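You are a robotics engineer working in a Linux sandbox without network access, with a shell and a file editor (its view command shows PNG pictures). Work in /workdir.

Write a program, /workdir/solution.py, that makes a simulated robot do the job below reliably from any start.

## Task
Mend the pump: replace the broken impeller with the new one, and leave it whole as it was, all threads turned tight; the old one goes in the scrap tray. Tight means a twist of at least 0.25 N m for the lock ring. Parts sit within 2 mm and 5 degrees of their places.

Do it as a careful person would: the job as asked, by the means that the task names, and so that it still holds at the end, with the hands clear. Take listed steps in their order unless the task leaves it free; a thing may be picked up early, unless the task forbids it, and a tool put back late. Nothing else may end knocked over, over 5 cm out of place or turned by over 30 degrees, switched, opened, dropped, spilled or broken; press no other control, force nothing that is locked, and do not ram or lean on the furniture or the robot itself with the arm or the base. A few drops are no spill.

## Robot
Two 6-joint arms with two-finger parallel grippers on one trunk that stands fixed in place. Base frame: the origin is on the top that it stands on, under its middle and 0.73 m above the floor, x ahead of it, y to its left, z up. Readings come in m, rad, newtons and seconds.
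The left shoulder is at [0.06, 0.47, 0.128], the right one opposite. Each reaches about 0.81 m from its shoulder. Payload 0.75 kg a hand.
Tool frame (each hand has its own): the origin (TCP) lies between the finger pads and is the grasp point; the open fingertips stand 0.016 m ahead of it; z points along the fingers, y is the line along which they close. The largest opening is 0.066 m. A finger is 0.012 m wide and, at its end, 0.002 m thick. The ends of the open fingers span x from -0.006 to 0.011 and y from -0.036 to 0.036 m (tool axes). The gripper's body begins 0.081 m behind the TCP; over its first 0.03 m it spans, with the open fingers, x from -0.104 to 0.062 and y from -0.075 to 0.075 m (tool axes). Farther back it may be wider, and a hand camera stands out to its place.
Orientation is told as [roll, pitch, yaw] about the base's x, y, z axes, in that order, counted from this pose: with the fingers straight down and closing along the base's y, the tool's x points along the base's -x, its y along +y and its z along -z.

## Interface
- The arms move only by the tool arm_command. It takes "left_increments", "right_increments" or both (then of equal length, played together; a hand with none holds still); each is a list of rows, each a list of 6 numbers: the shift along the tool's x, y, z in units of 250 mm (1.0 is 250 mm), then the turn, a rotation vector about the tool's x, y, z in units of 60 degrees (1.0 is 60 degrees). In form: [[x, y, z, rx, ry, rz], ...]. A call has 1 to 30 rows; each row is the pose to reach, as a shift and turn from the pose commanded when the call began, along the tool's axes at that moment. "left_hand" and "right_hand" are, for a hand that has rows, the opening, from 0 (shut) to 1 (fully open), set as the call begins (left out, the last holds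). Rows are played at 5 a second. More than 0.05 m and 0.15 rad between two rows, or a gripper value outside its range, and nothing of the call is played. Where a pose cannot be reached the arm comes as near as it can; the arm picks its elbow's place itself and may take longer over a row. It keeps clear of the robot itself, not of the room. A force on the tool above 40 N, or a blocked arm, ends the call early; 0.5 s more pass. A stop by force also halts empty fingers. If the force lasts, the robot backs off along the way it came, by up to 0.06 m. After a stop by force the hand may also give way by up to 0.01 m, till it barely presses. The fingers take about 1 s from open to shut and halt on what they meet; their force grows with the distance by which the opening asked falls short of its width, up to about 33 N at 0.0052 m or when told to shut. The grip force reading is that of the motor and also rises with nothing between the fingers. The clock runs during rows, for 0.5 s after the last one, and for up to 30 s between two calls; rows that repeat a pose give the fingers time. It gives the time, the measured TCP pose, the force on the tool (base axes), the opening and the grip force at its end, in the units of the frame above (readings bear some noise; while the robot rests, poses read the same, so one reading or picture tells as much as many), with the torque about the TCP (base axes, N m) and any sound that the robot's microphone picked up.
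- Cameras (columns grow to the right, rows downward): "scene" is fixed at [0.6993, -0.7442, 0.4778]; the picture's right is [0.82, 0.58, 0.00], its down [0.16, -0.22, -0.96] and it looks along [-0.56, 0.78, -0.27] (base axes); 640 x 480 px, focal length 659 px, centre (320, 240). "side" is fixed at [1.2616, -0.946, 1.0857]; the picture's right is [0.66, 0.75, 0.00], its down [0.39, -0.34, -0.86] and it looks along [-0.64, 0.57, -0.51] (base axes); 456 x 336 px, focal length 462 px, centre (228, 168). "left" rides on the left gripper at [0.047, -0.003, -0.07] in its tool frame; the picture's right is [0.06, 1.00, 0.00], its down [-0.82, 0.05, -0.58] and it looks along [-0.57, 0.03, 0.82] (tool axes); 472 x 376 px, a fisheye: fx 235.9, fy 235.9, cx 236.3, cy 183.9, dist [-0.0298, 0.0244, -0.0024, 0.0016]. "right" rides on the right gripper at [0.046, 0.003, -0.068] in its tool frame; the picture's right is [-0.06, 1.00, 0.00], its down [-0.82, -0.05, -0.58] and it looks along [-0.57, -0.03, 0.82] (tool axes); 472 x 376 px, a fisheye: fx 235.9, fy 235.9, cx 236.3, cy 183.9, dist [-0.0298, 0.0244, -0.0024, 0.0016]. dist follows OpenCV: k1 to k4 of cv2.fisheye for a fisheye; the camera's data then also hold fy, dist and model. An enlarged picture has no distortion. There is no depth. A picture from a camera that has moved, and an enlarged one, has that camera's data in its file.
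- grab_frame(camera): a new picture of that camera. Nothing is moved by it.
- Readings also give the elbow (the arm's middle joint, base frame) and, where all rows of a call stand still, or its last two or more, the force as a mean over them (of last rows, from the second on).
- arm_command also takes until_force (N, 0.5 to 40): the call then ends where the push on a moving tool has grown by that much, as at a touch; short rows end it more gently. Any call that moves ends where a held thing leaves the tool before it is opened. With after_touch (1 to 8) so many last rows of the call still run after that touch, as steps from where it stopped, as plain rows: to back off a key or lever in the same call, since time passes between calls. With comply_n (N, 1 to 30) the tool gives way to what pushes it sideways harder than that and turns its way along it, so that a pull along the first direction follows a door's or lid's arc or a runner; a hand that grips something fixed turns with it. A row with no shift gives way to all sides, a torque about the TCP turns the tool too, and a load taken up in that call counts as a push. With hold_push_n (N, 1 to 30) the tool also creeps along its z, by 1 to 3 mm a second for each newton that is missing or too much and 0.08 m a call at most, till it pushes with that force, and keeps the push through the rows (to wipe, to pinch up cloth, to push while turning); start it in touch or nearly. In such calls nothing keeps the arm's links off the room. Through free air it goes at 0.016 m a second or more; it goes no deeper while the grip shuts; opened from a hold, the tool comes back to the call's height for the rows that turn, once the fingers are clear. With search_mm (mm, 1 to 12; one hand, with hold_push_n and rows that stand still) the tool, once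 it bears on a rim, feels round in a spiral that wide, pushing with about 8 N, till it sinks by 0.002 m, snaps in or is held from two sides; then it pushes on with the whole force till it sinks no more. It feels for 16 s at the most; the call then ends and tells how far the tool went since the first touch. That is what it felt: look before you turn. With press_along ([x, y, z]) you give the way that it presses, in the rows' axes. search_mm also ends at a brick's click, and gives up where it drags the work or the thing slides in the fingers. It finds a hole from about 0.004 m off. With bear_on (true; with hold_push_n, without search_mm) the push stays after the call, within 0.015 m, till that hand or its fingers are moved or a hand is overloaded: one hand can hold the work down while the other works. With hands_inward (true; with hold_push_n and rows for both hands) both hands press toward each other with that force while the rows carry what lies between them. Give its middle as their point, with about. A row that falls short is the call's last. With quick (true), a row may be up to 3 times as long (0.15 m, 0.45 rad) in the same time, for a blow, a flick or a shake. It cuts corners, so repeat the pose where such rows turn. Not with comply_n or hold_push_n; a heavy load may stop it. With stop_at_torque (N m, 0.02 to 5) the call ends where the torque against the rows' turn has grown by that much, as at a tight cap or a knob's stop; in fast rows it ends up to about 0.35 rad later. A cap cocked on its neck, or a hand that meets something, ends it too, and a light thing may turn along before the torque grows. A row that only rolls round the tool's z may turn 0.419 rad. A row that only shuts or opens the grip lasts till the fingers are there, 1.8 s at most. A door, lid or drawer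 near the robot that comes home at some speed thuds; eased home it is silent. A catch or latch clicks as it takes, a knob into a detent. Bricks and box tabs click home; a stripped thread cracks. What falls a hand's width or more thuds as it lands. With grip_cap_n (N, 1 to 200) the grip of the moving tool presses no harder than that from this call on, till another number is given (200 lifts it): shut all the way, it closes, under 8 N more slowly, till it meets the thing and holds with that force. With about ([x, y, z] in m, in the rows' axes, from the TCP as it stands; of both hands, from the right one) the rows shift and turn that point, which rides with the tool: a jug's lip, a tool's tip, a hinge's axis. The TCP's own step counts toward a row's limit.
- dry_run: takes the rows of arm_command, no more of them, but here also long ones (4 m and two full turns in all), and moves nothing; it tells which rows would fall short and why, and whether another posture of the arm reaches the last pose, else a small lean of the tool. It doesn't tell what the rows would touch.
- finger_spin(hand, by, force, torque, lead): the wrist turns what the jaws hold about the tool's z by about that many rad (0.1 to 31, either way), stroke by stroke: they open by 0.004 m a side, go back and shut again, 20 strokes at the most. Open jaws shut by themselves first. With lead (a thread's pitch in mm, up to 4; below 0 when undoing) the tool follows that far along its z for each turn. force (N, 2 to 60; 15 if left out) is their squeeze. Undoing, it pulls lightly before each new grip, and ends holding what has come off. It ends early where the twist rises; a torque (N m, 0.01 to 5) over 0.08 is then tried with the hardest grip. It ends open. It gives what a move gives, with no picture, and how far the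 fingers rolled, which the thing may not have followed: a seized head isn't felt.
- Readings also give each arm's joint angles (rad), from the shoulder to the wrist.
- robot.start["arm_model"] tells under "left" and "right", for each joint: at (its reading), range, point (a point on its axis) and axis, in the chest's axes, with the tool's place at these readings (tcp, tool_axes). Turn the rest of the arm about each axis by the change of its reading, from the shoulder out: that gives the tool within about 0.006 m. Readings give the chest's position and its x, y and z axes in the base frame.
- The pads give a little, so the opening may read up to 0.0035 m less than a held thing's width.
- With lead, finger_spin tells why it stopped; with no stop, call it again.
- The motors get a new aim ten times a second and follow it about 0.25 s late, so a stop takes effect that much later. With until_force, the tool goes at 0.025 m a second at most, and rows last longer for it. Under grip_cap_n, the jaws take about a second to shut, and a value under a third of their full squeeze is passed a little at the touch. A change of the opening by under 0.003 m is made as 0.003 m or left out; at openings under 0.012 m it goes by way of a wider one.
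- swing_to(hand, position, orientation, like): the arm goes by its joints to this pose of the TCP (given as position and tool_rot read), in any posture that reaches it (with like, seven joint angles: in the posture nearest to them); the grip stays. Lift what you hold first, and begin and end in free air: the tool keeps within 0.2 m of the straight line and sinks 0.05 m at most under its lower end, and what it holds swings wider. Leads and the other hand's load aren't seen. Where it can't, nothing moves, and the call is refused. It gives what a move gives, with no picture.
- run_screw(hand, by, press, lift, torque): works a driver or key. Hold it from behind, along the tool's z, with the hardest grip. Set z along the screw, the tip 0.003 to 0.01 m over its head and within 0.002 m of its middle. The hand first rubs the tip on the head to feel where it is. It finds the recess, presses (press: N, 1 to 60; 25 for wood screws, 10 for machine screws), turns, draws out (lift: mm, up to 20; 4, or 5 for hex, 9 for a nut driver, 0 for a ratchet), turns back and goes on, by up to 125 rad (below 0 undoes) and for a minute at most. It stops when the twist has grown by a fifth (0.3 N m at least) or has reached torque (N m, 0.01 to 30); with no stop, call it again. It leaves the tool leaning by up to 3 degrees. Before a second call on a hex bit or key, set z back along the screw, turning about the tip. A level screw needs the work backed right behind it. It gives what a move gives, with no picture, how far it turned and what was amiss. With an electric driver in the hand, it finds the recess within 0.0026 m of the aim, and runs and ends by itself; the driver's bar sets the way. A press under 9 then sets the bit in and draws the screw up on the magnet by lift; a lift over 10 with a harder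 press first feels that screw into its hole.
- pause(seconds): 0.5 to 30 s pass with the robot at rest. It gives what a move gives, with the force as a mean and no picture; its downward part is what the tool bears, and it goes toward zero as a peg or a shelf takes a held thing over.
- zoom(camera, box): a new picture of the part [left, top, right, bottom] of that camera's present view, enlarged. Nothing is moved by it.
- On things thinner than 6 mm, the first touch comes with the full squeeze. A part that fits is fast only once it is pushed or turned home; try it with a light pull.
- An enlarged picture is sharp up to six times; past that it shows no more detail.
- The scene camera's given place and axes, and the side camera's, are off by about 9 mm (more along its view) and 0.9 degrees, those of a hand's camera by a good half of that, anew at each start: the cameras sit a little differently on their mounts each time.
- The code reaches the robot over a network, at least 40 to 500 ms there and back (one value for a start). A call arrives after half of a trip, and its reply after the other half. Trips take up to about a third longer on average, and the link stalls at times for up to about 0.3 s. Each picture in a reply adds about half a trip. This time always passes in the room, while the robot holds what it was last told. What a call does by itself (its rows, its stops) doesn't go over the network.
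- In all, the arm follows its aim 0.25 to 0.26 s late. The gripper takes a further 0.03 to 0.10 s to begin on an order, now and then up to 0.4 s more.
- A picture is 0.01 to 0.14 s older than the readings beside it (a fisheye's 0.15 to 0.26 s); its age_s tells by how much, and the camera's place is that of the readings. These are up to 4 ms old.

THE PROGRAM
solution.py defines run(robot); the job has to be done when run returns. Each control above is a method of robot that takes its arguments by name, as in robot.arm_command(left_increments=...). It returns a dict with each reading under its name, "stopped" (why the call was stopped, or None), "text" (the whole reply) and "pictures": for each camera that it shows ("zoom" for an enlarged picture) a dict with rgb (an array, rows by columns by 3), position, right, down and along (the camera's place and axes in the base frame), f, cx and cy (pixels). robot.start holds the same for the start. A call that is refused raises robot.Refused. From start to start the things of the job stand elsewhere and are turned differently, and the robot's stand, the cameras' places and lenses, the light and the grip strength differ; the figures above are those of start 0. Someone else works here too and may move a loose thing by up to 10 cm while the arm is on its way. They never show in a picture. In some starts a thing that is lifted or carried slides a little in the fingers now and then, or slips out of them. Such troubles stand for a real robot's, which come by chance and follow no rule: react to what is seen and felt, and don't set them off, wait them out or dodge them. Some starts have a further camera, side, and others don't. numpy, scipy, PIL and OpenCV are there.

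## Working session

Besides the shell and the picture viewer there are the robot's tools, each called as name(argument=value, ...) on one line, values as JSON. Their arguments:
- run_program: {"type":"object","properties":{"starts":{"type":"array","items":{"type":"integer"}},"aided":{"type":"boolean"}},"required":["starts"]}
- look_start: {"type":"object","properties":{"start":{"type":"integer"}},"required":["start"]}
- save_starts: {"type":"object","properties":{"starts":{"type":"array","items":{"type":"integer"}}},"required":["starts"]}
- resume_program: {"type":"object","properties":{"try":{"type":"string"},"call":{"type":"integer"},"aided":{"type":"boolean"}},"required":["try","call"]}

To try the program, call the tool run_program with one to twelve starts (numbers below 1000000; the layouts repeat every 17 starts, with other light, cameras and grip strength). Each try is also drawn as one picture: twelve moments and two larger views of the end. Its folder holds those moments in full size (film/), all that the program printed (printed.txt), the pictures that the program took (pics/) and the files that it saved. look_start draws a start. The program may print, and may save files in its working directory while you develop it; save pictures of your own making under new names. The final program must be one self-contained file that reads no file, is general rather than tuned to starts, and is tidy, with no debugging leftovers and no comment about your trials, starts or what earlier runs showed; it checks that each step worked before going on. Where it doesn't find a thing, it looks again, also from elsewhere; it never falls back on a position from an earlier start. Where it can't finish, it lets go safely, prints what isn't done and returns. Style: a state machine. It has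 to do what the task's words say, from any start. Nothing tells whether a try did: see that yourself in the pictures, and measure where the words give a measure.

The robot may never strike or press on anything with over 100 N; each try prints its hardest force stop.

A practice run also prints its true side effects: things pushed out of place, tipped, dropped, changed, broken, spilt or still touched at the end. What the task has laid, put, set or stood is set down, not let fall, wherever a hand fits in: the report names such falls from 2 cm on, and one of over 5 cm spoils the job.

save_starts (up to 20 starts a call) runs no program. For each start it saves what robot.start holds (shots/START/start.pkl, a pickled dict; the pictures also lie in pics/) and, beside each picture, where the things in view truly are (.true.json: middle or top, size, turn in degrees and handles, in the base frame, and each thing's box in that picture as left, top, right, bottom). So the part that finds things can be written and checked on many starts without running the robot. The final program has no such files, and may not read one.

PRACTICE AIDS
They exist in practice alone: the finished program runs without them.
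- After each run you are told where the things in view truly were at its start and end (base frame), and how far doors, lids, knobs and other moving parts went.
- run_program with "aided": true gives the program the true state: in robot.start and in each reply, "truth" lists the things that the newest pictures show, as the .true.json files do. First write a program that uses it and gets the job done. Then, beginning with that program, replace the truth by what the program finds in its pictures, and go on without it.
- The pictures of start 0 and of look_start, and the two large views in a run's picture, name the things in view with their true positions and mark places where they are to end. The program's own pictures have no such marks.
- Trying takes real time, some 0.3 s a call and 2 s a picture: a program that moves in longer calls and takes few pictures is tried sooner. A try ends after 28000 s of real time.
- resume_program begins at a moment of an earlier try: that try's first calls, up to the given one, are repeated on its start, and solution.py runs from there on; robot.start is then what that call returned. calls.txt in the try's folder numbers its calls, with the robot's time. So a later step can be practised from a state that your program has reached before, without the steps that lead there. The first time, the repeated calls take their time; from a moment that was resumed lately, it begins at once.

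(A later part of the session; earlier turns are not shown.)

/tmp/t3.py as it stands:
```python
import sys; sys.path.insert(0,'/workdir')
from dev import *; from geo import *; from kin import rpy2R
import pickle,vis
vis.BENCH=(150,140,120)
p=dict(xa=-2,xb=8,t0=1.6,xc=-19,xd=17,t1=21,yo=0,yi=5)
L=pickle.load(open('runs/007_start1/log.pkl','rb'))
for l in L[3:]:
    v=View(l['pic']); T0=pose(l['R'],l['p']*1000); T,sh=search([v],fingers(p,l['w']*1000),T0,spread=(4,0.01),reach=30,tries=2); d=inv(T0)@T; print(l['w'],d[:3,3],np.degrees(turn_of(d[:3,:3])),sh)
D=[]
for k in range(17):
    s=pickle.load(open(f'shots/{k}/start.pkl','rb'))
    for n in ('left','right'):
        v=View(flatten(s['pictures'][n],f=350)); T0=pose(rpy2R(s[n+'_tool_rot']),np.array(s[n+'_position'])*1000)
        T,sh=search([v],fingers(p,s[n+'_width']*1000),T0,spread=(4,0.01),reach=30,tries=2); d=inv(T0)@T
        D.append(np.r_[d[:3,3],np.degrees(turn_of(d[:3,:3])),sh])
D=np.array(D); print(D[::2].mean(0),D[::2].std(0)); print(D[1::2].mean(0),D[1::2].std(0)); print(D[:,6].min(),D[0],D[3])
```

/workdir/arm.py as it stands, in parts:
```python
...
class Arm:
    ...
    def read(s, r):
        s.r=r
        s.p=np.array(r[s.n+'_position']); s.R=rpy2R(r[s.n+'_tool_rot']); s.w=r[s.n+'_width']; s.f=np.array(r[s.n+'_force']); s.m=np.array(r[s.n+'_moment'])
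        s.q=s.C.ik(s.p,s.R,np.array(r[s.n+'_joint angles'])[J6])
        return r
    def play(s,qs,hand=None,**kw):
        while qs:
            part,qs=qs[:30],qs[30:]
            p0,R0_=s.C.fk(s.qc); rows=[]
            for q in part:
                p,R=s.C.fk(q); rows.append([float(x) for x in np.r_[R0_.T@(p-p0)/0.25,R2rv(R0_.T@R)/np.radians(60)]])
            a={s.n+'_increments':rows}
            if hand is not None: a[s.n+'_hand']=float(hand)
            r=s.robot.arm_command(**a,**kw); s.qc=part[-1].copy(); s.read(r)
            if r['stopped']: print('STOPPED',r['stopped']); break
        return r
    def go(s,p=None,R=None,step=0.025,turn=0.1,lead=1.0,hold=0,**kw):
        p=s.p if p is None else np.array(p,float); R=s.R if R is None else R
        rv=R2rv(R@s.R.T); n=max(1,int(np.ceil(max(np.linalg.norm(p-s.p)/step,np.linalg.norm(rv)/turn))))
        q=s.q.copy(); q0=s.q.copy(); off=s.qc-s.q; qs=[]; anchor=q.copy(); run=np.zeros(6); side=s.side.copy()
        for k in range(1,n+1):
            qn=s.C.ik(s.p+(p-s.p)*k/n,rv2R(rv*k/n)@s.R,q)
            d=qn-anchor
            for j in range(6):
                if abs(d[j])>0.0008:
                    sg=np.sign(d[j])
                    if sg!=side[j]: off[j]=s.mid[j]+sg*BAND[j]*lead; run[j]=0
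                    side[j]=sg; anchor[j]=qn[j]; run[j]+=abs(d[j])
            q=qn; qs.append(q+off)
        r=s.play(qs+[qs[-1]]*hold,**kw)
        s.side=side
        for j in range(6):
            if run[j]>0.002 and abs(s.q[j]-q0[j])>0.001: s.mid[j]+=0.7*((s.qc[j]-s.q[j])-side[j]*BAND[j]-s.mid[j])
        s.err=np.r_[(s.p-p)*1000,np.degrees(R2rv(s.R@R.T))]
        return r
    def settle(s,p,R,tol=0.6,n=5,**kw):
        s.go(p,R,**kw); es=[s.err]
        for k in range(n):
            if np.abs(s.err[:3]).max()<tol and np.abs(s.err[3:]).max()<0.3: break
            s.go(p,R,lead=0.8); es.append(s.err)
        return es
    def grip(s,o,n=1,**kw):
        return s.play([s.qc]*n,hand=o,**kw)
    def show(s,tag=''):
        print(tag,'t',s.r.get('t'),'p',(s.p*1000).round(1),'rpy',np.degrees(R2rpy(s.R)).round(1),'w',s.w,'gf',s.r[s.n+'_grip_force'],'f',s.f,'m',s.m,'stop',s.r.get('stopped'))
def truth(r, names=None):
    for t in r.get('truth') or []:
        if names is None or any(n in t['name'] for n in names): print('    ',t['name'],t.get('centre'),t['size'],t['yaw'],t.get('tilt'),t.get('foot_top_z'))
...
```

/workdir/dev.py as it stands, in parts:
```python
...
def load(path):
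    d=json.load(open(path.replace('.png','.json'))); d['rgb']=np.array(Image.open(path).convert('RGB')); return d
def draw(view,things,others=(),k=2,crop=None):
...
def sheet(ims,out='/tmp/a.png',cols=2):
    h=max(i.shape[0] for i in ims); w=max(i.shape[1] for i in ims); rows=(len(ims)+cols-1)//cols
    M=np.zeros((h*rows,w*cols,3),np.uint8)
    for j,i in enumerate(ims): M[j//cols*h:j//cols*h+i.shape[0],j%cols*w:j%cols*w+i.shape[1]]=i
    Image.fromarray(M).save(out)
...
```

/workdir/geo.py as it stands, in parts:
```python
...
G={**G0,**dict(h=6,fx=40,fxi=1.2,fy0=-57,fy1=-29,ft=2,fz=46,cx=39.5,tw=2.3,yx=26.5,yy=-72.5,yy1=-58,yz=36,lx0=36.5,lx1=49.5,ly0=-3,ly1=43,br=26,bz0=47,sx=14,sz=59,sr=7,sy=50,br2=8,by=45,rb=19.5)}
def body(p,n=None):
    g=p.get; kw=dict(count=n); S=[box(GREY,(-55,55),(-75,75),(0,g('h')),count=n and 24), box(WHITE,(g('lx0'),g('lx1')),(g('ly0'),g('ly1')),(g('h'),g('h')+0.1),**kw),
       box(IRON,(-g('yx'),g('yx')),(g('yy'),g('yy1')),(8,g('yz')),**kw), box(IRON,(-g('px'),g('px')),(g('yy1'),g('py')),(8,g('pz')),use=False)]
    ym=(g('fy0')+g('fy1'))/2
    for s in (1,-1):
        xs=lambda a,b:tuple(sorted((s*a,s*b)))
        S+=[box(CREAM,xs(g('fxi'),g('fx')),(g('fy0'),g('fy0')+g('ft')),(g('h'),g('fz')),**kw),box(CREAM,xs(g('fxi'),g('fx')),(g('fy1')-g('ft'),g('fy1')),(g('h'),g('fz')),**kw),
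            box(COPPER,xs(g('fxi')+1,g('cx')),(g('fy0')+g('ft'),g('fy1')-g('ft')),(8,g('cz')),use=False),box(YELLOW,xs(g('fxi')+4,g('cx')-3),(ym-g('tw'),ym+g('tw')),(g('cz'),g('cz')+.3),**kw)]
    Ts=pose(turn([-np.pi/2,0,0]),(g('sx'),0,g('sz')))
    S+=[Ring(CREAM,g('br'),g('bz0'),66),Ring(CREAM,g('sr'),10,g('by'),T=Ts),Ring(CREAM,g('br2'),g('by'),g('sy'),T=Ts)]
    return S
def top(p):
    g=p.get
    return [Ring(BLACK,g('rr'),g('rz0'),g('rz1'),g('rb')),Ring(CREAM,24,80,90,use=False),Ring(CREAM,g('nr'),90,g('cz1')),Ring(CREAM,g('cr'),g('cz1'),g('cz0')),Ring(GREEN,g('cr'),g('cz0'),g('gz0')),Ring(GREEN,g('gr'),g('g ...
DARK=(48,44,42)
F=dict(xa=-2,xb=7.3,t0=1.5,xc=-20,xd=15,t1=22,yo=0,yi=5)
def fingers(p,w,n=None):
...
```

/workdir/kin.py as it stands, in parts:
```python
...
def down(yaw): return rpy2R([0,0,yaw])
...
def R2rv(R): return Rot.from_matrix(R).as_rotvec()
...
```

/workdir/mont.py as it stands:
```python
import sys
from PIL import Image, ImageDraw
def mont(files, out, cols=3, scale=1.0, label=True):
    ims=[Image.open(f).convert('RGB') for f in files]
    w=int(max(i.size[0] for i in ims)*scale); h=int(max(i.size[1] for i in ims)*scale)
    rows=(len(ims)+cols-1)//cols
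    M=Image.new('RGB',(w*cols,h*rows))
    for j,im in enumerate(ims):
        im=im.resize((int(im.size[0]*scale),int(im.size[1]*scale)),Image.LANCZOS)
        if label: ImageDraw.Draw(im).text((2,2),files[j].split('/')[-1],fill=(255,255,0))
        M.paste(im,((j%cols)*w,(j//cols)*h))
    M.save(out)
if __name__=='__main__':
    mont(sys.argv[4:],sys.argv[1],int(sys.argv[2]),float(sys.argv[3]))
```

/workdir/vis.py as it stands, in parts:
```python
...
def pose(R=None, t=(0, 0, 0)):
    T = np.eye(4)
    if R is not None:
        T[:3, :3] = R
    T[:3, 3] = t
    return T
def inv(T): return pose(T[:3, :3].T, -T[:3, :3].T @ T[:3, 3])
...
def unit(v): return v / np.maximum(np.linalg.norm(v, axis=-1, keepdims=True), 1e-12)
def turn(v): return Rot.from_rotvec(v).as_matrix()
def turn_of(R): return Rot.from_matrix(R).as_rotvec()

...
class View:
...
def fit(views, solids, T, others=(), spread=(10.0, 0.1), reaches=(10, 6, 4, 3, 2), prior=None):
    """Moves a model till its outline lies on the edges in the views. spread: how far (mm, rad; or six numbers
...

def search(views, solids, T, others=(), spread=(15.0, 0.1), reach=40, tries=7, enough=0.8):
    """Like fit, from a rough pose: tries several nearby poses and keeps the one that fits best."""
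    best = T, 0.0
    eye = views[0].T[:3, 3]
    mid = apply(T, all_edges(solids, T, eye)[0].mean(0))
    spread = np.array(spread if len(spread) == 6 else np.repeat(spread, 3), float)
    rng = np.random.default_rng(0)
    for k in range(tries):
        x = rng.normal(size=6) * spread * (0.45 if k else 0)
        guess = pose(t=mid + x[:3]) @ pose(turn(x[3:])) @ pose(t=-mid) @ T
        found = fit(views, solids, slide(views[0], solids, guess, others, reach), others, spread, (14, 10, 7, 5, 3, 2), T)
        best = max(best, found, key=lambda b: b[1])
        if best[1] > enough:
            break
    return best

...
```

```bash
cd /workdir; python3 - <<'EOF'
s=open('geo.py').read()
s=s.replace("F=dict(xa=-2,xb=7.3,t0=1.5,xc=-20,xd=15,t1=22,yo=0,yi=5)","F=dict(xa=-2,xb=8,t0=1.6,xc=-19,xd=17,t1=21,yo=-0.2,yi=5)")
s=s.replace("def body(","G.update(h=6.5,fy0=-57.3,fy1=-29.2,fz=46.3,cz=45,yx=26.6,yy=-72.8,lx0=36.7,lx1=50,ly1=44,br=25.8,bz0=47.2,sx=0,sz=59,sy=62,by=57,sr=6.5,br2=7.5,rb=19.8,rz0=66.5,cz1=110.7)\ndef body(",1)
open('geo.py','w').write(s)
EOF
cat > ex.py <<'EOF'
import pickle
class Hand(Arm):
    def T(s): return pose(s.R,s.p*1000)
    def look(s,box=(116,0,356,240)):
        r=s.robot.zoom(camera=s.n,box=list(box)); v=View(r['pictures']['zoom']); s.last=r
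        v.T=s.T()@s.X@inv(s.T())@v.T
        LOG.append(dict(pic=r['pictures']['zoom'],T=v.T,tool=s.T(),w=s.w*1000,truth=r.get('truth'))); pickle.dump(LOG,open('log.pkl','wb'))
        return v
    def calib(s):
        s.X=np.eye(4); v=s.look((116,80,356,280))
        T,sh=search([v],fingers(F,s.w*1000),s.T(),spread=(4,0.01),reach=30,tries=3); s.X=inv(T)@s.T(); print('calib',s.X[:3,3].round(1),sh)
    def to(s,T,fine=True,**kw):
        if fine: es=s.settle(T[:3,3]/1000,T[:3,:3],tol=0.8,**kw)
        else: s.go(T[:3,3]/1000,T[:3,:3],**kw)
    def fing(s): return (fingers(F,s.w*1000),s.T())
LOG=[]
def scene(robot,P,half):
    c=robot.start0['pictures']['scene']; d=np.array(P)/1000-c['position']; z=d@c['along']; u=c['cx']+c['f']*(d@c['right'])/z; v=c['cy']+c['f']*(d@c['down'])/z; h=c['f']*half/1000/z
    return robot.r.zoom(camera='scene',box=[int(max(0,u-h*4/3)),int(max(0,v-h)),int(min(640,u+h*4/3)),int(min(480,v+h))])
class SC:
    def __init__(s,robot,k): s.r=robot; s.start0=pickle.load(open(f'/workdir/shots/{k}/start.pkl','rb'))
def over(P,z,yaw,dx=2): return P@pose(down(yaw),(0,0,z))@pose(t=(-dx,0,0))
def sP(P): return (P[:3,3].round(1),np.degrees(turn_of(P[:3,:3])).round(2))
EOF
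cat > e6.py <<'EOF'
def run(robot):
    A=Hand(robot,'left'); sc=SC(robot,0); yaw=-1.28
    A.go([0.22,0.15,0.26],down(-0.9)); A.go([0.185,0.05,0.23],down(yaw),hold=1); A.calib()
    S=body(G)+top(G); P,sh=search([A.look((116,0,356,200))],S,pose(t=(185,50,0)),[A.fing()]); print(sP(P),sh)
    for z in (185,150,120):
        A.to(over(P,z,yaw),step=0.01); P,sh=fit([A.look()],S,P,[A.fing()],spread=(5,0.03)); print(z,sP(P),sh)
    A.to(over(P,118,yaw)); scene(sc,(185,50,110),70)
    A.to(over(P,92,yaw),step=0.004,fine=False); A.show(); P2,sh=fit([A.look()],S,P,[A.fing()],spread=(5,0.03)); print(sP(P2),sh)
    scene(sc,(185,50,110),70)
    r=A.grip(0,n=6); A.show(); print(r['text'])
    r=robot.finger_spin(hand='left',by=-3.0,force=40,lead=-3); print(r['text']); truth(r,['ring','body']); A.read(r); A.show()
    truth(scene(sc,(185,50,110),70),['ring','body','cover','strainer'])
EOF
cat > mk.sh <<'EOF'
#!/bin/bash
cat kin.py vis.py geo.py arm.py ex.py $1 | grep -v "^from vis import" > solution.py
EOF
chmod +x mk.sh; ./mk.sh e6.py
```

```text
(no output)
```

run_program(starts=[0], aided=true)

```text
start 0: the program ran to its end; ended at 43 s after 36 calls; force stops 1, the hardest at 42 N; side effects: dp strainer is still touched; picture: runs/008_start0/film.png
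truly, at the start (base frame, m): new impeller middle [0.167, -0.095, 0.041], turned 113.0 degrees; pump cover middle [0.185, 0.05, 0.105], turned 90.0 degrees; slip ring middle [0.185, 0.05, 0.09], turned 90.0 degrees; lock ring middle [0.185, 0.05, 0.082], turned 90.0 degrees; inlet strainer middle [0.185, 0.05, 0.133], turned 90.0 degrees; scrap tray top [0.151, 0.262, 0.004], turned 66.0 degrees; scrap tray middle [0.151, 0.262, 0.018], turned 66.0 degrees; pump body middle [0.185, 0.05, 0.038], turned 90.0 degrees; pump parts board middle [0.13, -0.212, 0.019], turned 95.0 degrees
truly, at the end (base frame, m): new impeller middle [0.167, -0.095, 0.041], turned 113.0 degrees; pump cover middle [0.185, 0.05, 0.105], turned 97.0 degrees; slip ring middle [0.185, 0.05, 0.09], turned 97.0 degrees; lock ring middle [0.185, 0.05, 0.082], turned 97.0 degrees; inlet strainer middle [0.185, 0.05, 0.133], turned 99.0 degrees; scrap tray top [0.151, 0.262, 0.004], turned 66.0 degrees; pump body middle [0.185, 0.05, 0.038], turned 90.0 degrees; scrap tray middle [0.151, 0.262, 0.018], turned 66.0 degrees; pump parts board middle [0.13, -0.212, 0.019], turned 95.0 degrees; pump leaflet middle [-0.182, 0.064, 0.133], turned 97.0 degrees
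.9] m [ 0.16  0.   -0.02] stop None
t: 32.6
left_position: [0.1868, 0.0406, 0.1124]
left_tool_rot: [0.031, -0.03, -1.309]
left_force: [-2.5, -2.7, 1.9]
left_mean force: [-2.83, -0.66, 1.06]
left_moment: [0.16, 0.0, -0.02]
left_width: 0.0371
left_grip_force: 33.0
left_joint angles: [1.297, 0.328, 0.0, 1.517, -0.031, 1.267, -0.003]
left_elbow: [0.101, 0.3231, 0.393]
right_position: [0.301, -0.4697, 0.3258]
right_tool_rot: [-0.004, 0.007, 0.003]
right_force: [1.2, -0.6, -1.3]
right_mean force: [-0.21, -0.28, -0.11]
right_moment: [-0.01, -0.03, -0.01]
right_width: 0.066
right_grip_force: 0.0
right_joint angles: [0.003, -0.333, 0.0, 1.583, -0.003, 1.901, -0.003]
right_elbow: [0.018, -0.47, 0.431]
left joints allow a turn about the tool's z of: [2.967, -2.967]
chest position: [-0.0, 0.0, 0.128]
chest axes: [[1.0, 0.0, 0.0], [0.0, 1.0, 0.0], [0.0, 0.0, 1.0]]
stops so far: 1, the hardest at 42 N
t: 42.6
left_position: [0.1881, 0.0407, 0.1127]
left_tool_rot: [0.03, -0.033, -1.19]
left_force: [-0.8, 2.1, -0.2]
left_moment: [-0.16, -0.09, -0.03]
left_width: 0.0371
left_grip_force: 32.9
left_joint angles: [1.295, 0.328, 0.0, 1.515, -0.035, 1.271, 0.115]
left_elbow: [0.102, 0.323, 0.3929]
right_position: [0.3011, -0.4697, 0.3258]
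right_tool_rot: [-0.004, 0.009, 0.003]
right_force: [0.4, -0.1, -0.4]
right_moment: [0.01, -0.02, 0.01]
right_width: 0.066
right_grip_force: 0.0
right_joint angles: [0.003, -0.333, 0.0, 1.583, -0.003, 1.901, -0.003]
right_elbow: [0.018, -0.47, 0.431]
chest position: [-0.0, 0.0, 0.128]
chest axes: [[1.0, 0.0, 0.0], [0.0, 1.0, 0.0], [0.0, 0.0, 1.0]]
stops so far: 1, the hardest at 42 N
fingers rolled: -0.122
strokes: 2
stopped: it has come off its thread and is still held
     slip ring [0.185, 0.05, 0.09] [0.05, 0.049, 0.005] 97.0 0 [0.088, 0.093]
     lock ring [0.185, 0.05, 0.082] [0.06, 0.06, 0.03] 97.0 0 [0.067, 0.097]
     pump body [0.185, 0.05, 0.038] [0.15, 0.11, 0.075] 90.0 0 [0.0, 0.075]
 t 42.6 p [188.1  40.7 112.7] rpy [  1.7  -1.9 -68.2] w 0.0371 gf 32.9 f [-0.8  2.1 -0.2] m [-0.16 -0.09 -0.03] stop it has come off its thread and is still held
     pump cover [0.185, 0.05, 0.105] [0.05, 0.05, 0.042] 97.0 0 [0.084, 0.126]
     slip ring [0.185, 0.05, 0.09] [0.05, 0.049, 0.005] 97.0 0 [0.088, 0.093]
     lock ring [0.185, 0.05, 0.082] [0.06, 0.06, 0.03] 97.0 0 [0.067, 0.097]
     inlet strainer [0.185, 0.05, 0.133] [0.044, 0.044, 0.038] 99.0 0 [0.114, 0.152]
     pump body [0.185, 0.05, 0.038] [0.15, 0.11, 0.075] 90.0 0 [0.0, 0.075]
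```

```bash
cd /workdir; head -12 runs/008*/printed.txt; cat runs/008*/calls.txt | tr '\n' ';'; python3 mont.py /tmp/a.png 3 1 $(ls runs/008*/pics/*zoom.png | tail -6)
```

```text
calib [ 0.6  3.4 -1.2] 0.6364040374755859
(array([197.6,  44.9, -11.9]), array([ 0.35, -2.02, -1.23])) 0.7131268382072449
185 (array([197.2,  44.1, -11.7]), array([ 0.48, -2.17, -1.2 ])) 0.7026458978652954
150 (array([195.1,  45.7, -11.6]), array([ 0.72, -2.07, -1.59])) 0.7209357023239136
120 (array([193.9,  45.1, -10.9]), array([ 0.66, -1.99, -1.81])) 0.7086635231971741
STOPPED stopped in row 6 (left hand): the force on the tool passed its limit at 42 N (the readings are from after the stop); the commanded pose is now the measured one
 t 29.8 p [192.4  42.1 112.4] rpy [  2.3  -1.8 -74.8] w 0.066 gf 0.1 f [ 0.1  2.2 -0.1] m [-0.13  0.04 -0.01] stop stopped in row 6 (left hand): the force on the tool passed its limit at 42 N (the readings are from after the stop); the commanded pose is now the measured one
(array([193.9,  45.1, -10.9]), array([ 0.7 , -2.  , -1.82])) 0.7045009136199951
 t 32.6 p [186.8  40.6 112.4] rpy [  1.8  -1.7 -75. ] w 0.0371 gf 33.0 f [-2.5 -2.7  1.9] m [ 0.16  0.   -0.02] stop None
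t: 32.6
left_position: [0.1868, 0.0406, 0.1124]
left_tool_rot: [0.031, -0.03, -1.309]
1 2.6 s arm_command;2 4.5 s arm_command;3 4.6 s zoom;4 4.9 s zoom;5 8.0 s arm_command;6 8.8 s arm_command;7 9.7 s arm_command;8 10.5 s arm_command;9 10.6 s zoom;10 12.3 s arm_command;11 13.1 s arm_command;12 13.9 s arm_command;13 14.8 s arm_command;14 15.6 s arm_command;15 16.4 s arm_command;16 16.5 s zoom;17 18.0 s arm_command;18 18.8 s arm_command;19 19.6 s arm_command;20 20.5 s arm_command;21 21.3 s arm_command;22 22.1 s arm_command;23 22.2 s zoom;24 23.3 s arm_command;25 24.1 s arm_command;26 25.5 s arm_command;27 26.3 s arm_command;28 27.1 s arm_command;29 28.0 s arm_command;30 28.1 s zoom;31 29.8 s arm_command;32 29.9 s zoom;33 30.3 s zoom;34 32.6 s arm_command;35 42.6 s finger_spin;36 42.8 s zoom;
```

View /tmp/a.png

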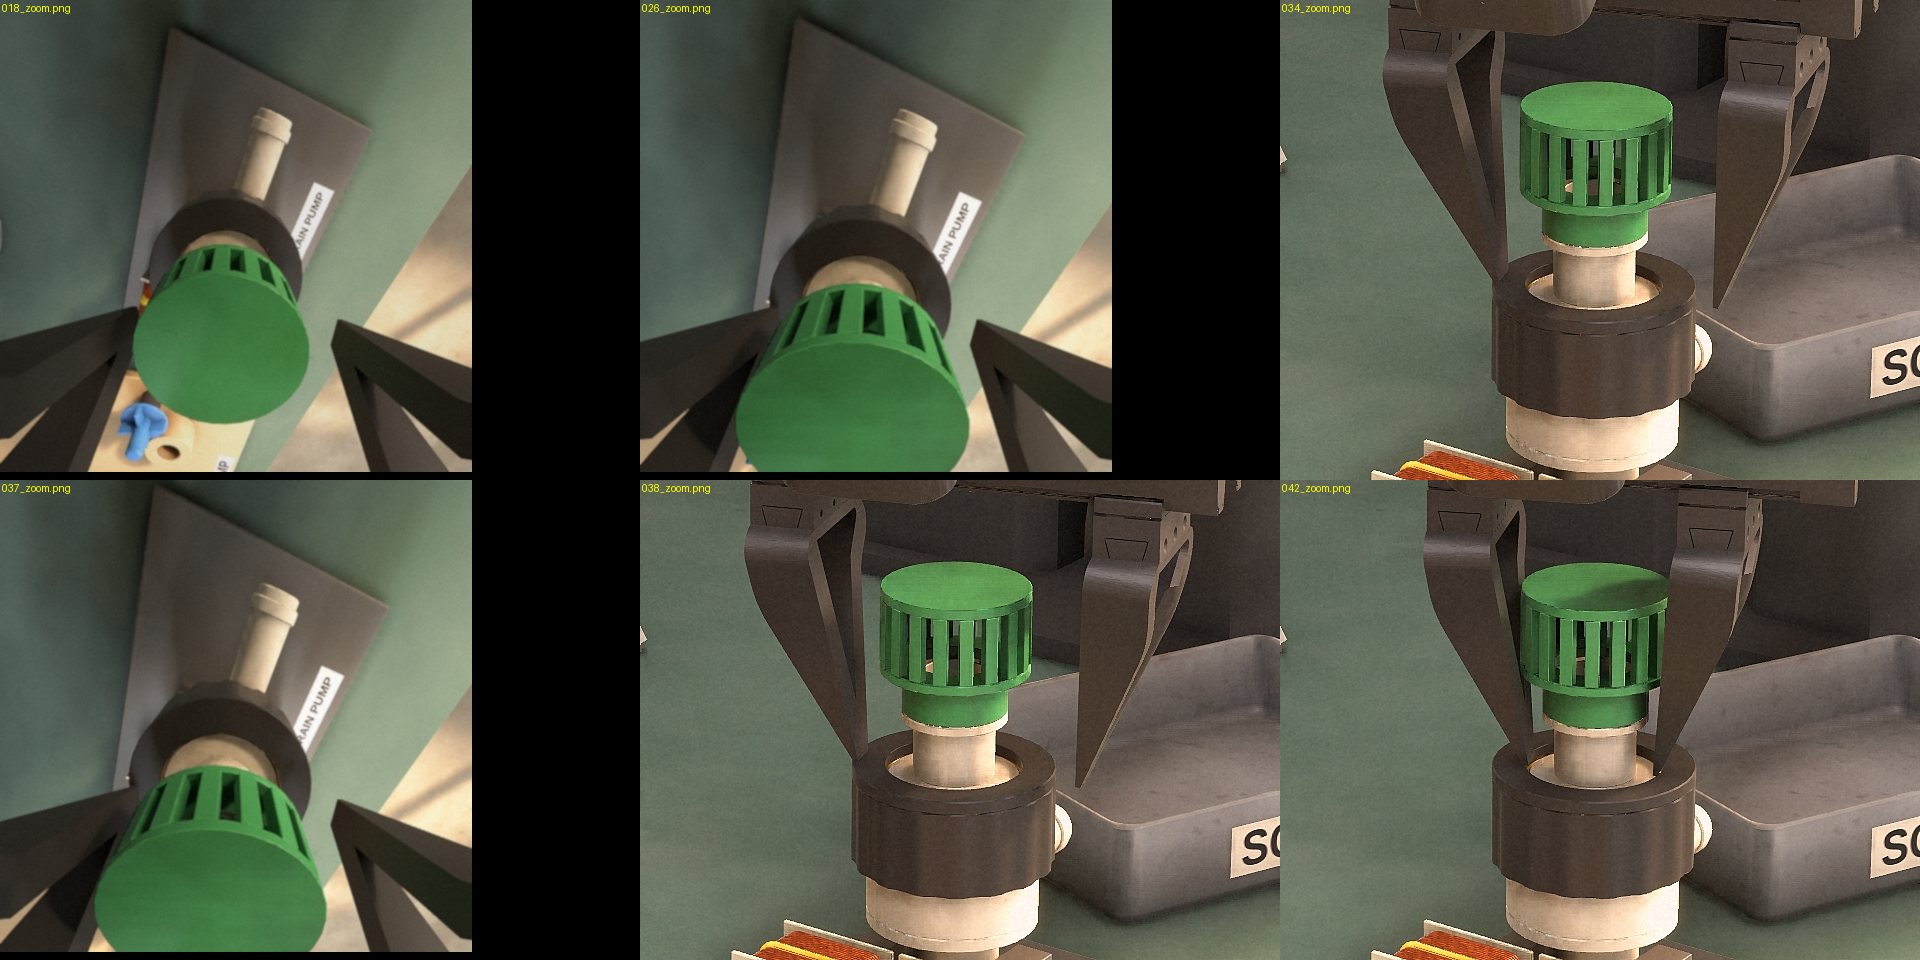

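```bash
cd /workdir; cat > /tmp/t4.py <<'EOF'
import sys; sys.path.insert(0,'/workdir')
from dev import *; from geo import *
import pickle,vis
L=pickle.load(open('runs/008_start0/log.pkl','rb')); ims=[]
for l in (L[0],L[4]):
    v=View(l['pic']); T,sh=search([v],fingers(F,l['w']),l['tool'],spread=(4,0.01),reach=30,tries=3); d=inv(l['tool'])@T; print(d[:3,3],np.degrees(turn_of(d[:3,:3])),sh)
    ims.append(draw(v,[(fingers(F,l['w']),T)],k=1.5))
sheet(ims,'/tmp/b.png')
EOF
python3 /tmp/t4.py
```

```text
[-0.61 -3.39  1.18] [ 0.35 -0.08 -0.41] 0.6364040374755859
[-0.56 -3.06  0.3 ] [ 0.4   0.06 -0.64] 0.7982603907585144
```

View /tmp/b.png

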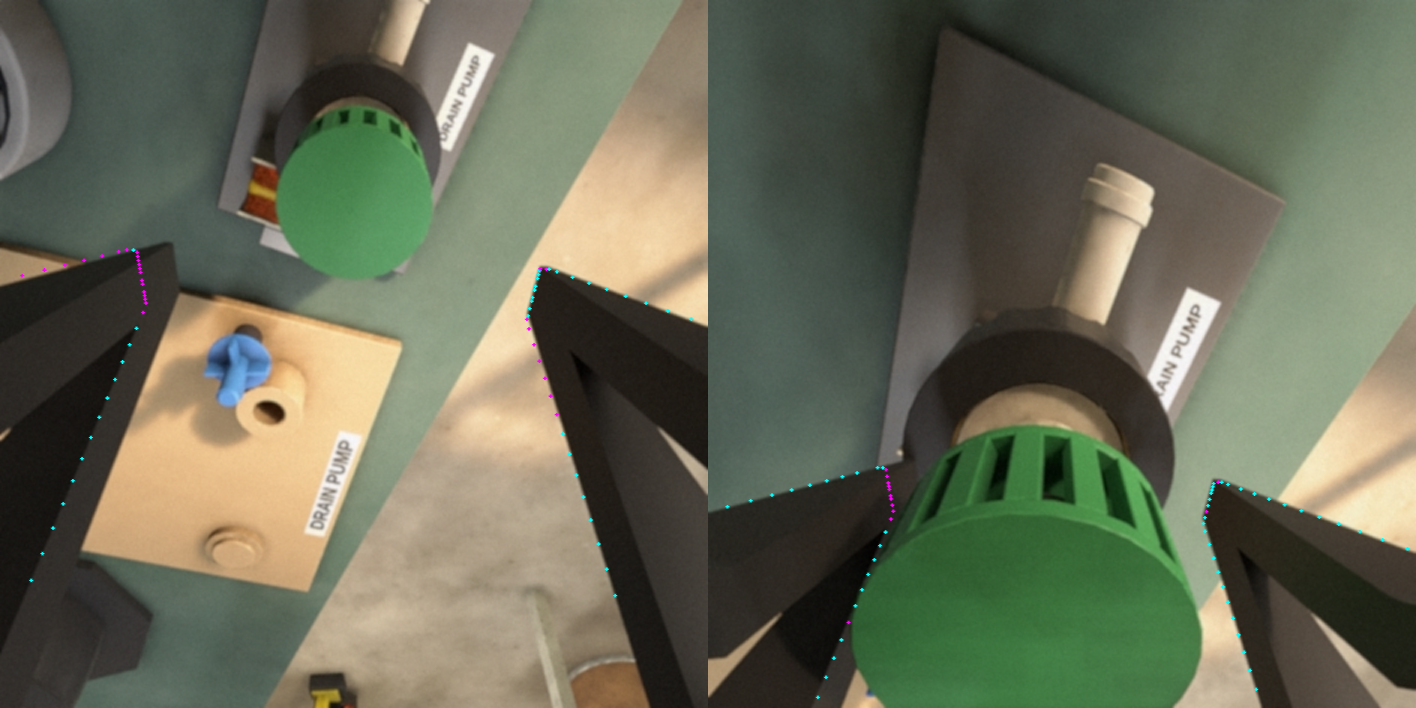

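```bash
cd /workdir; python3 - <<'EOF'
s=open('vis.py').read()
s=s.replace("""        x = rng.normal(size=6) * spread * (0.45 if k else 0)
        guess = pose(t=mid + x[:3]) @ pose(turn(x[3:])) @ pose(t=-mid) @ T
""","""        deeper = unit(mid - eye) * spread[:3].max() * (0, 0.7, -0.7, 1.4, -1.4)[k % 5]
        guess = pose(t=mid + deeper) @ pose(turn(rng.normal(size=3) * spread[3:] * (0.4 if k > 2 else 0))) @ pose(t=-mid) @ T
""").replace("tries=7, enough=0.8","tries=7, enough=0.9")
open('vis.py','w').write(s)
EOF
sed -i 's/spread=(4,0.01),reach=30,tries=3/spread=(7,0.01),reach=40,tries=5/' ex.py /tmp/t4.py; sed -i 's/spread=(4,0.01),reach=30,tries=2/spread=(7,0.01),reach=40,tries=5/' /tmp/t3.py;  python3 /tmp/t4.py; python3 /tmp/t3.py | tail -3
python3 - <<'EOF'
s=open('/workdir/arm.py').read()
s=s.replace("if r['stopped']: print('STOPPED',r['stopped']); break","if r['stopped']:\n                print('STOPPED',r['stopped']); s.qc=s.q.copy(); s.side=np.zeros(6); break")
s=s.replace("""        s.side=side
""","""        s.err=np.r_[(s.p-p)*1000,np.degrees(R2rv(s.R@R.T))]
        if r['stopped']: return r
        s.side=side
""")
s=s.replace("def truth(","def brief(r): print('   ',r['stopped'],'|',[l for l in r['text'].split('\\n') if not l.startswith(('left','right','chest','t:'))])\ndef truth(")
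open('/workdir/arm.py','w').write(s)
s=open('/workdir/e6.py').read()
s=s.replace("print(r['text'])","brief(r)")
open('/workdir/e6.py','w').write(s)
EOF
./mk.sh e6.py
```

```text
[-3.81 -0.35 10.04] [0.04 0.08 0.27] 0.918964147567749
[-3.61 -0.15  9.43] [-0.01  0.12  0.25] 0.7992587089538574
[ 1.44  0.63 -0.68  0.18  0.04  0.01  0.98] [3.46 3.65 4.87 0.16 0.1  0.19 0.02]
[-0.66 -0.19  1.03  0.01  0.08 -0.21  0.98] [4.58 3.82 4.82 0.18 0.13 0.24 0.02]
0.911596417427063 [-3.61  0.38 10.37  0.19  0.14  0.09  0.93] [ 0.91  1.57 -2.81 -0.11  0.32  0.12  0.99]
```

run_program(starts=[0], aided=true)

```text
start 0: the program ran to its end; ended at 64 s after 34 calls; force stops 0; side effects: none; picture: runs/009_start0/film.png
truly, at the start (base frame, m): new impeller middle [0.167, -0.095, 0.041], turned 113.0 degrees; pump cover middle [0.185, 0.05, 0.105], turned 90.0 degrees; slip ring middle [0.185, 0.05, 0.09], turned 90.0 degrees; lock ring middle [0.185, 0.05, 0.082], turned 90.0 degrees; inlet strainer middle [0.185, 0.05, 0.133], turned 90.0 degrees; scrap tray top [0.151, 0.262, 0.004], turned 66.0 degrees; scrap tray middle [0.151, 0.262, 0.018], turned 66.0 degrees; pump body middle [0.185, 0.05, 0.038], turned 90.0 degrees; pump parts board middle [0.13, -0.212, 0.019], turned 95.0 degrees
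truly, at the end (base frame, m): new impeller middle [0.167, -0.095, 0.041], turned 113.0 degrees; pump cover middle [0.185, 0.05, 0.105], turned 90.0 degrees; slip ring middle [0.185, 0.05, 0.091], turned 90.0 degrees; lock ring middle [0.185, 0.05, 0.083], turned -100.0 degrees; inlet strainer middle [0.185, 0.05, 0.133], turned 90.0 degrees; scrap tray top [0.151, 0.262, 0.004], turned 66.0 degrees; pump body middle [0.185, 0.05, 0.038], turned 90.0 degrees; scrap tray middle [0.151, 0.262, 0.018], turned 66.0 degrees; pump parts board middle [0.13, -0.212, 0.019], turned 95.0 degrees; pump leaflet middle [-0.182, 0.064, 0.133], turned 97.0 degrees
calib [  3.8   0.3 -10. ] 0.918964147567749
(array([192.8,  46.1,  -3.2]), array([ 0.13, -1.79, -0.54])) 0.7073876857757568
185 (array([191.9,  48. ,  -3.6]), array([ 0.58, -1.86, -0.74])) 0.7078375816345215
150 (array([190.9,  46.9,  -2.7]), array([ 0.4 , -1.74, -0.83])) 0.7040600180625916
120 (array([189.4,  47.2,  -2.3]), array([ 0.43, -1.61, -1.  ])) 0.6806374788284302
 t 27.8 p [188.4  45.   89.7] rpy [  1.3  -0.1 -73.7] w 0.066 gf 0.1 f [-0.4 -1.2  2.9] m [ 0.14 -0.02  0.  ] stop None
(array([188.4,  46.9,  -2.3]), array([ 0.38, -1.71, -1.19])) 0.6021983027458191
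 t 30.4 p [186.   44.2  89.1] rpy [  1.   -0.1 -73.9] w 0.0585 gf 32.7 f [-0.9 -3.8  9.5] m [ 0.28  0.02 -0.05] stop None
    None | []
    None | ['fingers rolled: -3.002', 'strokes: 3']
     slip ring [0.185, 0.05, 0.091] [0.05, 0.049, 0.005] 90.0 0 [0.088, 0.093]
     lock ring [0.185, 0.05, 0.083] [0.06, 0.06, 0.03] -100.0 0 [0.068, 0.098]
     pump body [0.185, 0.05, 0.038] [0.15, 0.11, 0.075] 90.0 0 [0.0, 0.075]
 t 63.5 p [189.8  44.7  97.1] rpy [  0.9  -0.9 -22.7] w 0.066 gf 0.0 f [ 1.7 -3.6  0.6] m [0.12 0.05 0.  ] stop None
     pump cover [0.185, 0.05, 0.105] [0.05, 0.05, 0.042] 90.0 0 [0.084, 0.126]
     slip ring [0.185, 0.05, 0.091] [0.05, 0.049, 0.005] 90.0 0 [0.088, 0.093]
     lock ring [0.185, 0.05, 0.083] [0.06, 0.06, 0.03] -100.0 0 [0.068, 0.098]
     inlet strainer [0.185, 0.05, 0.133] [0.044, 0.044, 0.038] 90.0 0 [0.114, 0.152]
     pump body [0.185, 0.05, 0.038] [0.15, 0.11, 0.075] 90.0 0 [0.0, 0.075]
```

```bash
cd /workdir
python3 - <<'EOF'
s=open('/workdir/ex.py').read()
s+='''
def resume(robot,k,name,X):
    s0=pickle.load(open(f'/workdir/shots/{k}/start.pkl','rb'))
    if name+'_position' not in robot.start: robot.start.update(robot.pause(seconds=0.5))
    robot.start['arm_model']=s0['arm_model']; robot.start['chest position']=s0['chest position']
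    A=Hand(robot,name); A.X=pose(t=X); return A
def resync(A,r):
    A.read(r); A.qc=A.q.copy(); A.side=np.zeros(6)
'''
open('/workdir/ex.py','w').write(s)
EOF
cat > e7.py <<'EOF'
def run(robot):
    A=resume(robot,0,'left',(3.8,0.3,-10)); sc=SC(robot,0); yaw=-1.28
    for k in range(5):
        r=robot.finger_spin(hand='left',by=-3.0,force=40,lead=-3); brief(r); resync(A,r); A.show()
        truth(scene(sc,(185,50,110),70),['ring','cover'])
        if r['stopped']: break
EOF
./mk.sh e7.py
```

```text
(no output)
```

resume_program(try="runs/009_start0", call=33, aided=true)

```text
start 0: the program ran to its end; ended at 100 s after 2 calls; force stops 0; side effects: dp strainer is still touched; picture: runs/010_start0/film.png
truly, at the start (base frame, m): new impeller middle [0.167, -0.095, 0.041], turned 113.0 degrees; pump cover middle [0.185, 0.05, 0.105], turned 90.0 degrees; slip ring middle [0.185, 0.05, 0.09], turned 90.0 degrees; lock ring middle [0.185, 0.05, 0.082], turned 90.0 degrees; inlet strainer middle [0.185, 0.05, 0.133], turned 90.0 degrees; scrap tray top [0.151, 0.262, 0.004], turned 66.0 degrees; scrap tray middle [0.151, 0.262, 0.018], turned 66.0 degrees; pump body middle [0.185, 0.05, 0.038], turned 90.0 degrees; pump parts board middle [0.13, -0.212, 0.019], turned 95.0 degrees
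truly, at the end (base frame, m): new impeller middle [0.167, -0.095, 0.041], turned 113.0 degrees; pump cover middle [0.181, 0.045, 0.106], turned 95.0 degrees; slip ring middle [0.18, 0.045, 0.091], turned 95.0 degrees; lock ring middle [0.179, 0.045, 0.084], turned 4.0 degrees; inlet strainer middle [0.183, 0.045, 0.135], turned 91.0 degrees; scrap tray top [0.151, 0.262, 0.004], turned 66.0 degrees; pump body middle [0.179, 0.045, 0.038], turned 95.0 degrees; scrap tray middle [0.151, 0.262, 0.018], turned 66.0 degrees; pump parts board middle [0.13, -0.212, 0.019], turned 95.0 degrees; pump leaflet middle [-0.182, 0.064, 0.133], turned 97.0 degrees
    the grip shut on nothing | ['heard: pop', 'fingers rolled: -1.745', 'strokes: 2', 'stopped: the grip shut on nothing']
 t 99.6 p [182.4  34.4 114.7] rpy [-0.3 -0.3 89.8] w 0.0354 gf 32.7 f [-0.8  0.   2.9] m [-0.04  0.01  0.04] stop the grip shut on nothing
     pump cover [0.181, 0.045, 0.106] [0.05, 0.05, 0.042] 95.0 2 [0.084, 0.128]
     slip ring [0.18, 0.045, 0.091] [0.05, 0.049, 0.005] 95.0 2 [0.088, 0.095]
     lock ring [0.179, 0.045, 0.084] [0.06, 0.06, 0.03] 4.0 0 [0.069, 0.099]
```

```bash
cd /workdir; cat >> ex.py <<'EOF'
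def roll(A,a,per=0.3,**kw):
    n=int(np.ceil(abs(a)/per)); qs=[A.qc+np.array([0,0,0,0,0,a*k/n])*np.sign(A.C.ax[5]@A.C.R[:,2]) for k in range(1,n+1)]
    A.side[5]=0
    return A.play(qs,**kw)
EOF
cat > e8.py <<'EOF'
def run(robot):
    A=resume(robot,0,'left',(3.8,0.3,-10)); sc=SC(robot,0); yaw=-1.28-1.4
    A.qc=A.q+np.array([-3,-25,0,5,0,0])*1e-3*0
    P=pose(turn(np.radians([0.38,-1.71,-1.19])),(188.4,46.9,-2.3)); S=body(G)+top(G)
    A.to(over(P,125,-1.28,0),step=0.005)
    A.to(over(P,125,yaw,0));  P,sh=fit([A.look()],S,P,[A.fing()],spread=(5,0.03)); print(sP(P),sh)
    A.to(over(P,120,yaw,0)); A.to(over(P,93,yaw,0),step=0.004)
    for k in range(6):
        P,sh=fit([A.look()],S,P,[A.fing()],spread=(5,0.03)); print('in tool',(inv(A.T())@P@[0,0,82,1]).round(1),sP(P),sh)
        r=A.grip(0,n=2); A.show('gripped')
        r=roll(A,-2.8); A.show('turned'); brief(r)
        r=A.grip(1,n=2); A.show('open')
        r=scene(sc,(185,50,110),70); truth(r,['ring','cover','body'])
        roll(A,2.8,0.4)
EOF
./mk.sh e8.py
```

```text
(no output)
```

resume_program(try="runs/009_start0", call=29, aided=true)

```text
start 0: the program ran to its end; ended at 95 s after 54 calls; force stops 0; side effects: none; picture: runs/011_start0/film.png
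truly, at the start (base frame, m): new impeller middle [0.167, -0.095, 0.041], turned 113.0 degrees; pump cover middle [0.185, 0.05, 0.105], turned 90.0 degrees; slip ring middle [0.185, 0.05, 0.09], turned 90.0 degrees; lock ring middle [0.185, 0.05, 0.082], turned 90.0 degrees; inlet strainer middle [0.185, 0.05, 0.133], turned 90.0 degrees; scrap tray top [0.151, 0.262, 0.004], turned 66.0 degrees; scrap tray middle [0.151, 0.262, 0.018], turned 66.0 degrees; pump body middle [0.185, 0.05, 0.038], turned 90.0 degrees; pump parts board middle [0.13, -0.212, 0.019], turned 95.0 degrees
truly, at the end (base frame, m): new impeller middle [0.167, -0.095, 0.041], turned 113.0 degrees; pump cover middle [0.185, 0.049, 0.105], turned 90.0 degrees; slip ring middle [0.185, 0.049, 0.091], turned 90.0 degrees; lock ring middle [0.186, 0.049, 0.089], turned -28.0 degrees; inlet strainer middle [0.185, 0.049, 0.133], turned 90.0 degrees; scrap tray top [0.151, 0.262, 0.004], turned 66.0 degrees; pump body middle [0.186, 0.049, 0.038], turned 90.0 degrees; scrap tray middle [0.151, 0.262, 0.018], turned 66.0 degrees; pump parts board middle [0.13, -0.212, 0.019], turned 95.0 degrees; pump leaflet middle [-0.182, 0.064, 0.133], turned 97.0 degrees
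[0.185, 0.05, 0.038] [0.15, 0.11, 0.075] 90.0 0 [0.0, 0.075]
in tool [-1.2 -1.4 14.9  1. ] (array([187.6,  45.6,  -1.6]), array([ 0.15, -2.11, -2.24])) 0.5999552607536316
gripped t 72.9 p [184.5  45.9  95.1] rpy [   0.8    1.7 -155. ] w 0.0588 gf 32.9 f [ 0.6  0.7 -1.2] m [ 0.22  0.27 -0.02] stop None
turned t 75.5 p [186.2  46.3  96.1] rpy [-0.1 -2.   4.5] w 0.0588 gf 32.6 f [-1.6  6.2  3.9] m [-0.12 -0.02 -0.09] stop None
    None | []
open t 76.7 p [186.5  44.3  96.1] rpy [-0.8 -2.1  5.5] w 0.066 gf 0.0 f [ 1.2 -2.4  1.1] m [0.04 0.04 0.02] stop None
     pump cover [0.185, 0.05, 0.105] [0.05, 0.05, 0.042] 90.0 0 [0.084, 0.126]
     slip ring [0.185, 0.05, 0.091] [0.05, 0.049, 0.005] 90.0 0 [0.088, 0.093]
     lock ring [0.185, 0.05, 0.087] [0.06, 0.06, 0.03] 10.0 0 [0.072, 0.102]
     pump body [0.185, 0.05, 0.038] [0.15, 0.11, 0.075] 90.0 0 [0.0, 0.075]
in tool [-0.4 -1.6 15.6  1. ] (array([188.4,  45.9,  -1.3]), array([ 0.2 , -2.24, -2.8 ])) 0.5787109732627869
gripped t 81.0 p [184.1  45.8  95.7] rpy [   0.9    1.7 -154.9] w 0.0581 gf 33.0 f [-1.4  3.8 -0.8] m [-0.11  0.01  0.03] stop None
turned t 83.6 p [186.8  46.4  96.9] rpy [-0.2 -2.2  4.5] w 0.0581 gf 33.0 f [-0.2  4.1  5.4] m [ 0.18  0.03 -0.05] stop None
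    None | []
open t 84.8 p [185.8  45.9  97.2] rpy [-0.4 -1.9  5.1] w 0.066 gf 0.0 f [-0.3  4.  -1.5] m [ 0.16 -0.05 -0.02] stop None
     pump cover [0.185, 0.05, 0.105] [0.05, 0.05, 0.042] 90.0 0 [0.084, 0.126]
     slip ring [0.185, 0.05, 0.091] [0.05, 0.049, 0.005] 90.0 0 [0.088, 0.093]
     lock ring [0.185, 0.05, 0.089] [0.06, 0.06, 0.03] 172.0 0 [0.074, 0.104]
     pump body [0.185, 0.05, 0.038] [0.15, 0.11, 0.075] 90.0 0 [0.0, 0.075]
in tool [-0.8 -2.1 17.   1. ] (array([188. ,  45.5,  -1.5]), array([ 0.14, -2.14, -2.31])) 0.5713731050491333
gripped t 88.6 p [185.   45.6  97. ] rpy [   1.     1.5 -154.9] w 0.0578 gf 32.8 f [-1.1  6.6  0.1] m [-0.32  0.04  0.01] stop None
turned t 91.2 p [186.6  45.8  98.2] rpy [-0.5 -2.3  4.7] w 0.0578 gf 33.3 f [0.4 2.  6.2] m [-0.04 -0.07  0.01] stop None
    None | []
open t 92.5 p [186.   44.4  98. ] rpy [-0.9 -2.   5.4] w 0.066 gf 0.1 f [ 0.6 -1.2  0.1] m [ 0.2  -0.03 -0.03] stop None
     pump cover [0.185, 0.049, 0.105] [0.05, 0.05, 0.042] 90.0 0 [0.084, 0.126]
     slip ring [0.185, 0.049, 0.091] [0.05, 0.049, 0.005] 90.0 0 [0.088, 0.093]
     lock ring [0.186, 0.049, 0.089] [0.06, 0.06, 0.03] -28.0 0 [0.074, 0.104]
     pump body [0.186, 0.049, 0.038] [0.15, 0.11, 0.075] 90.0 0 [0.0, 0.075]
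```

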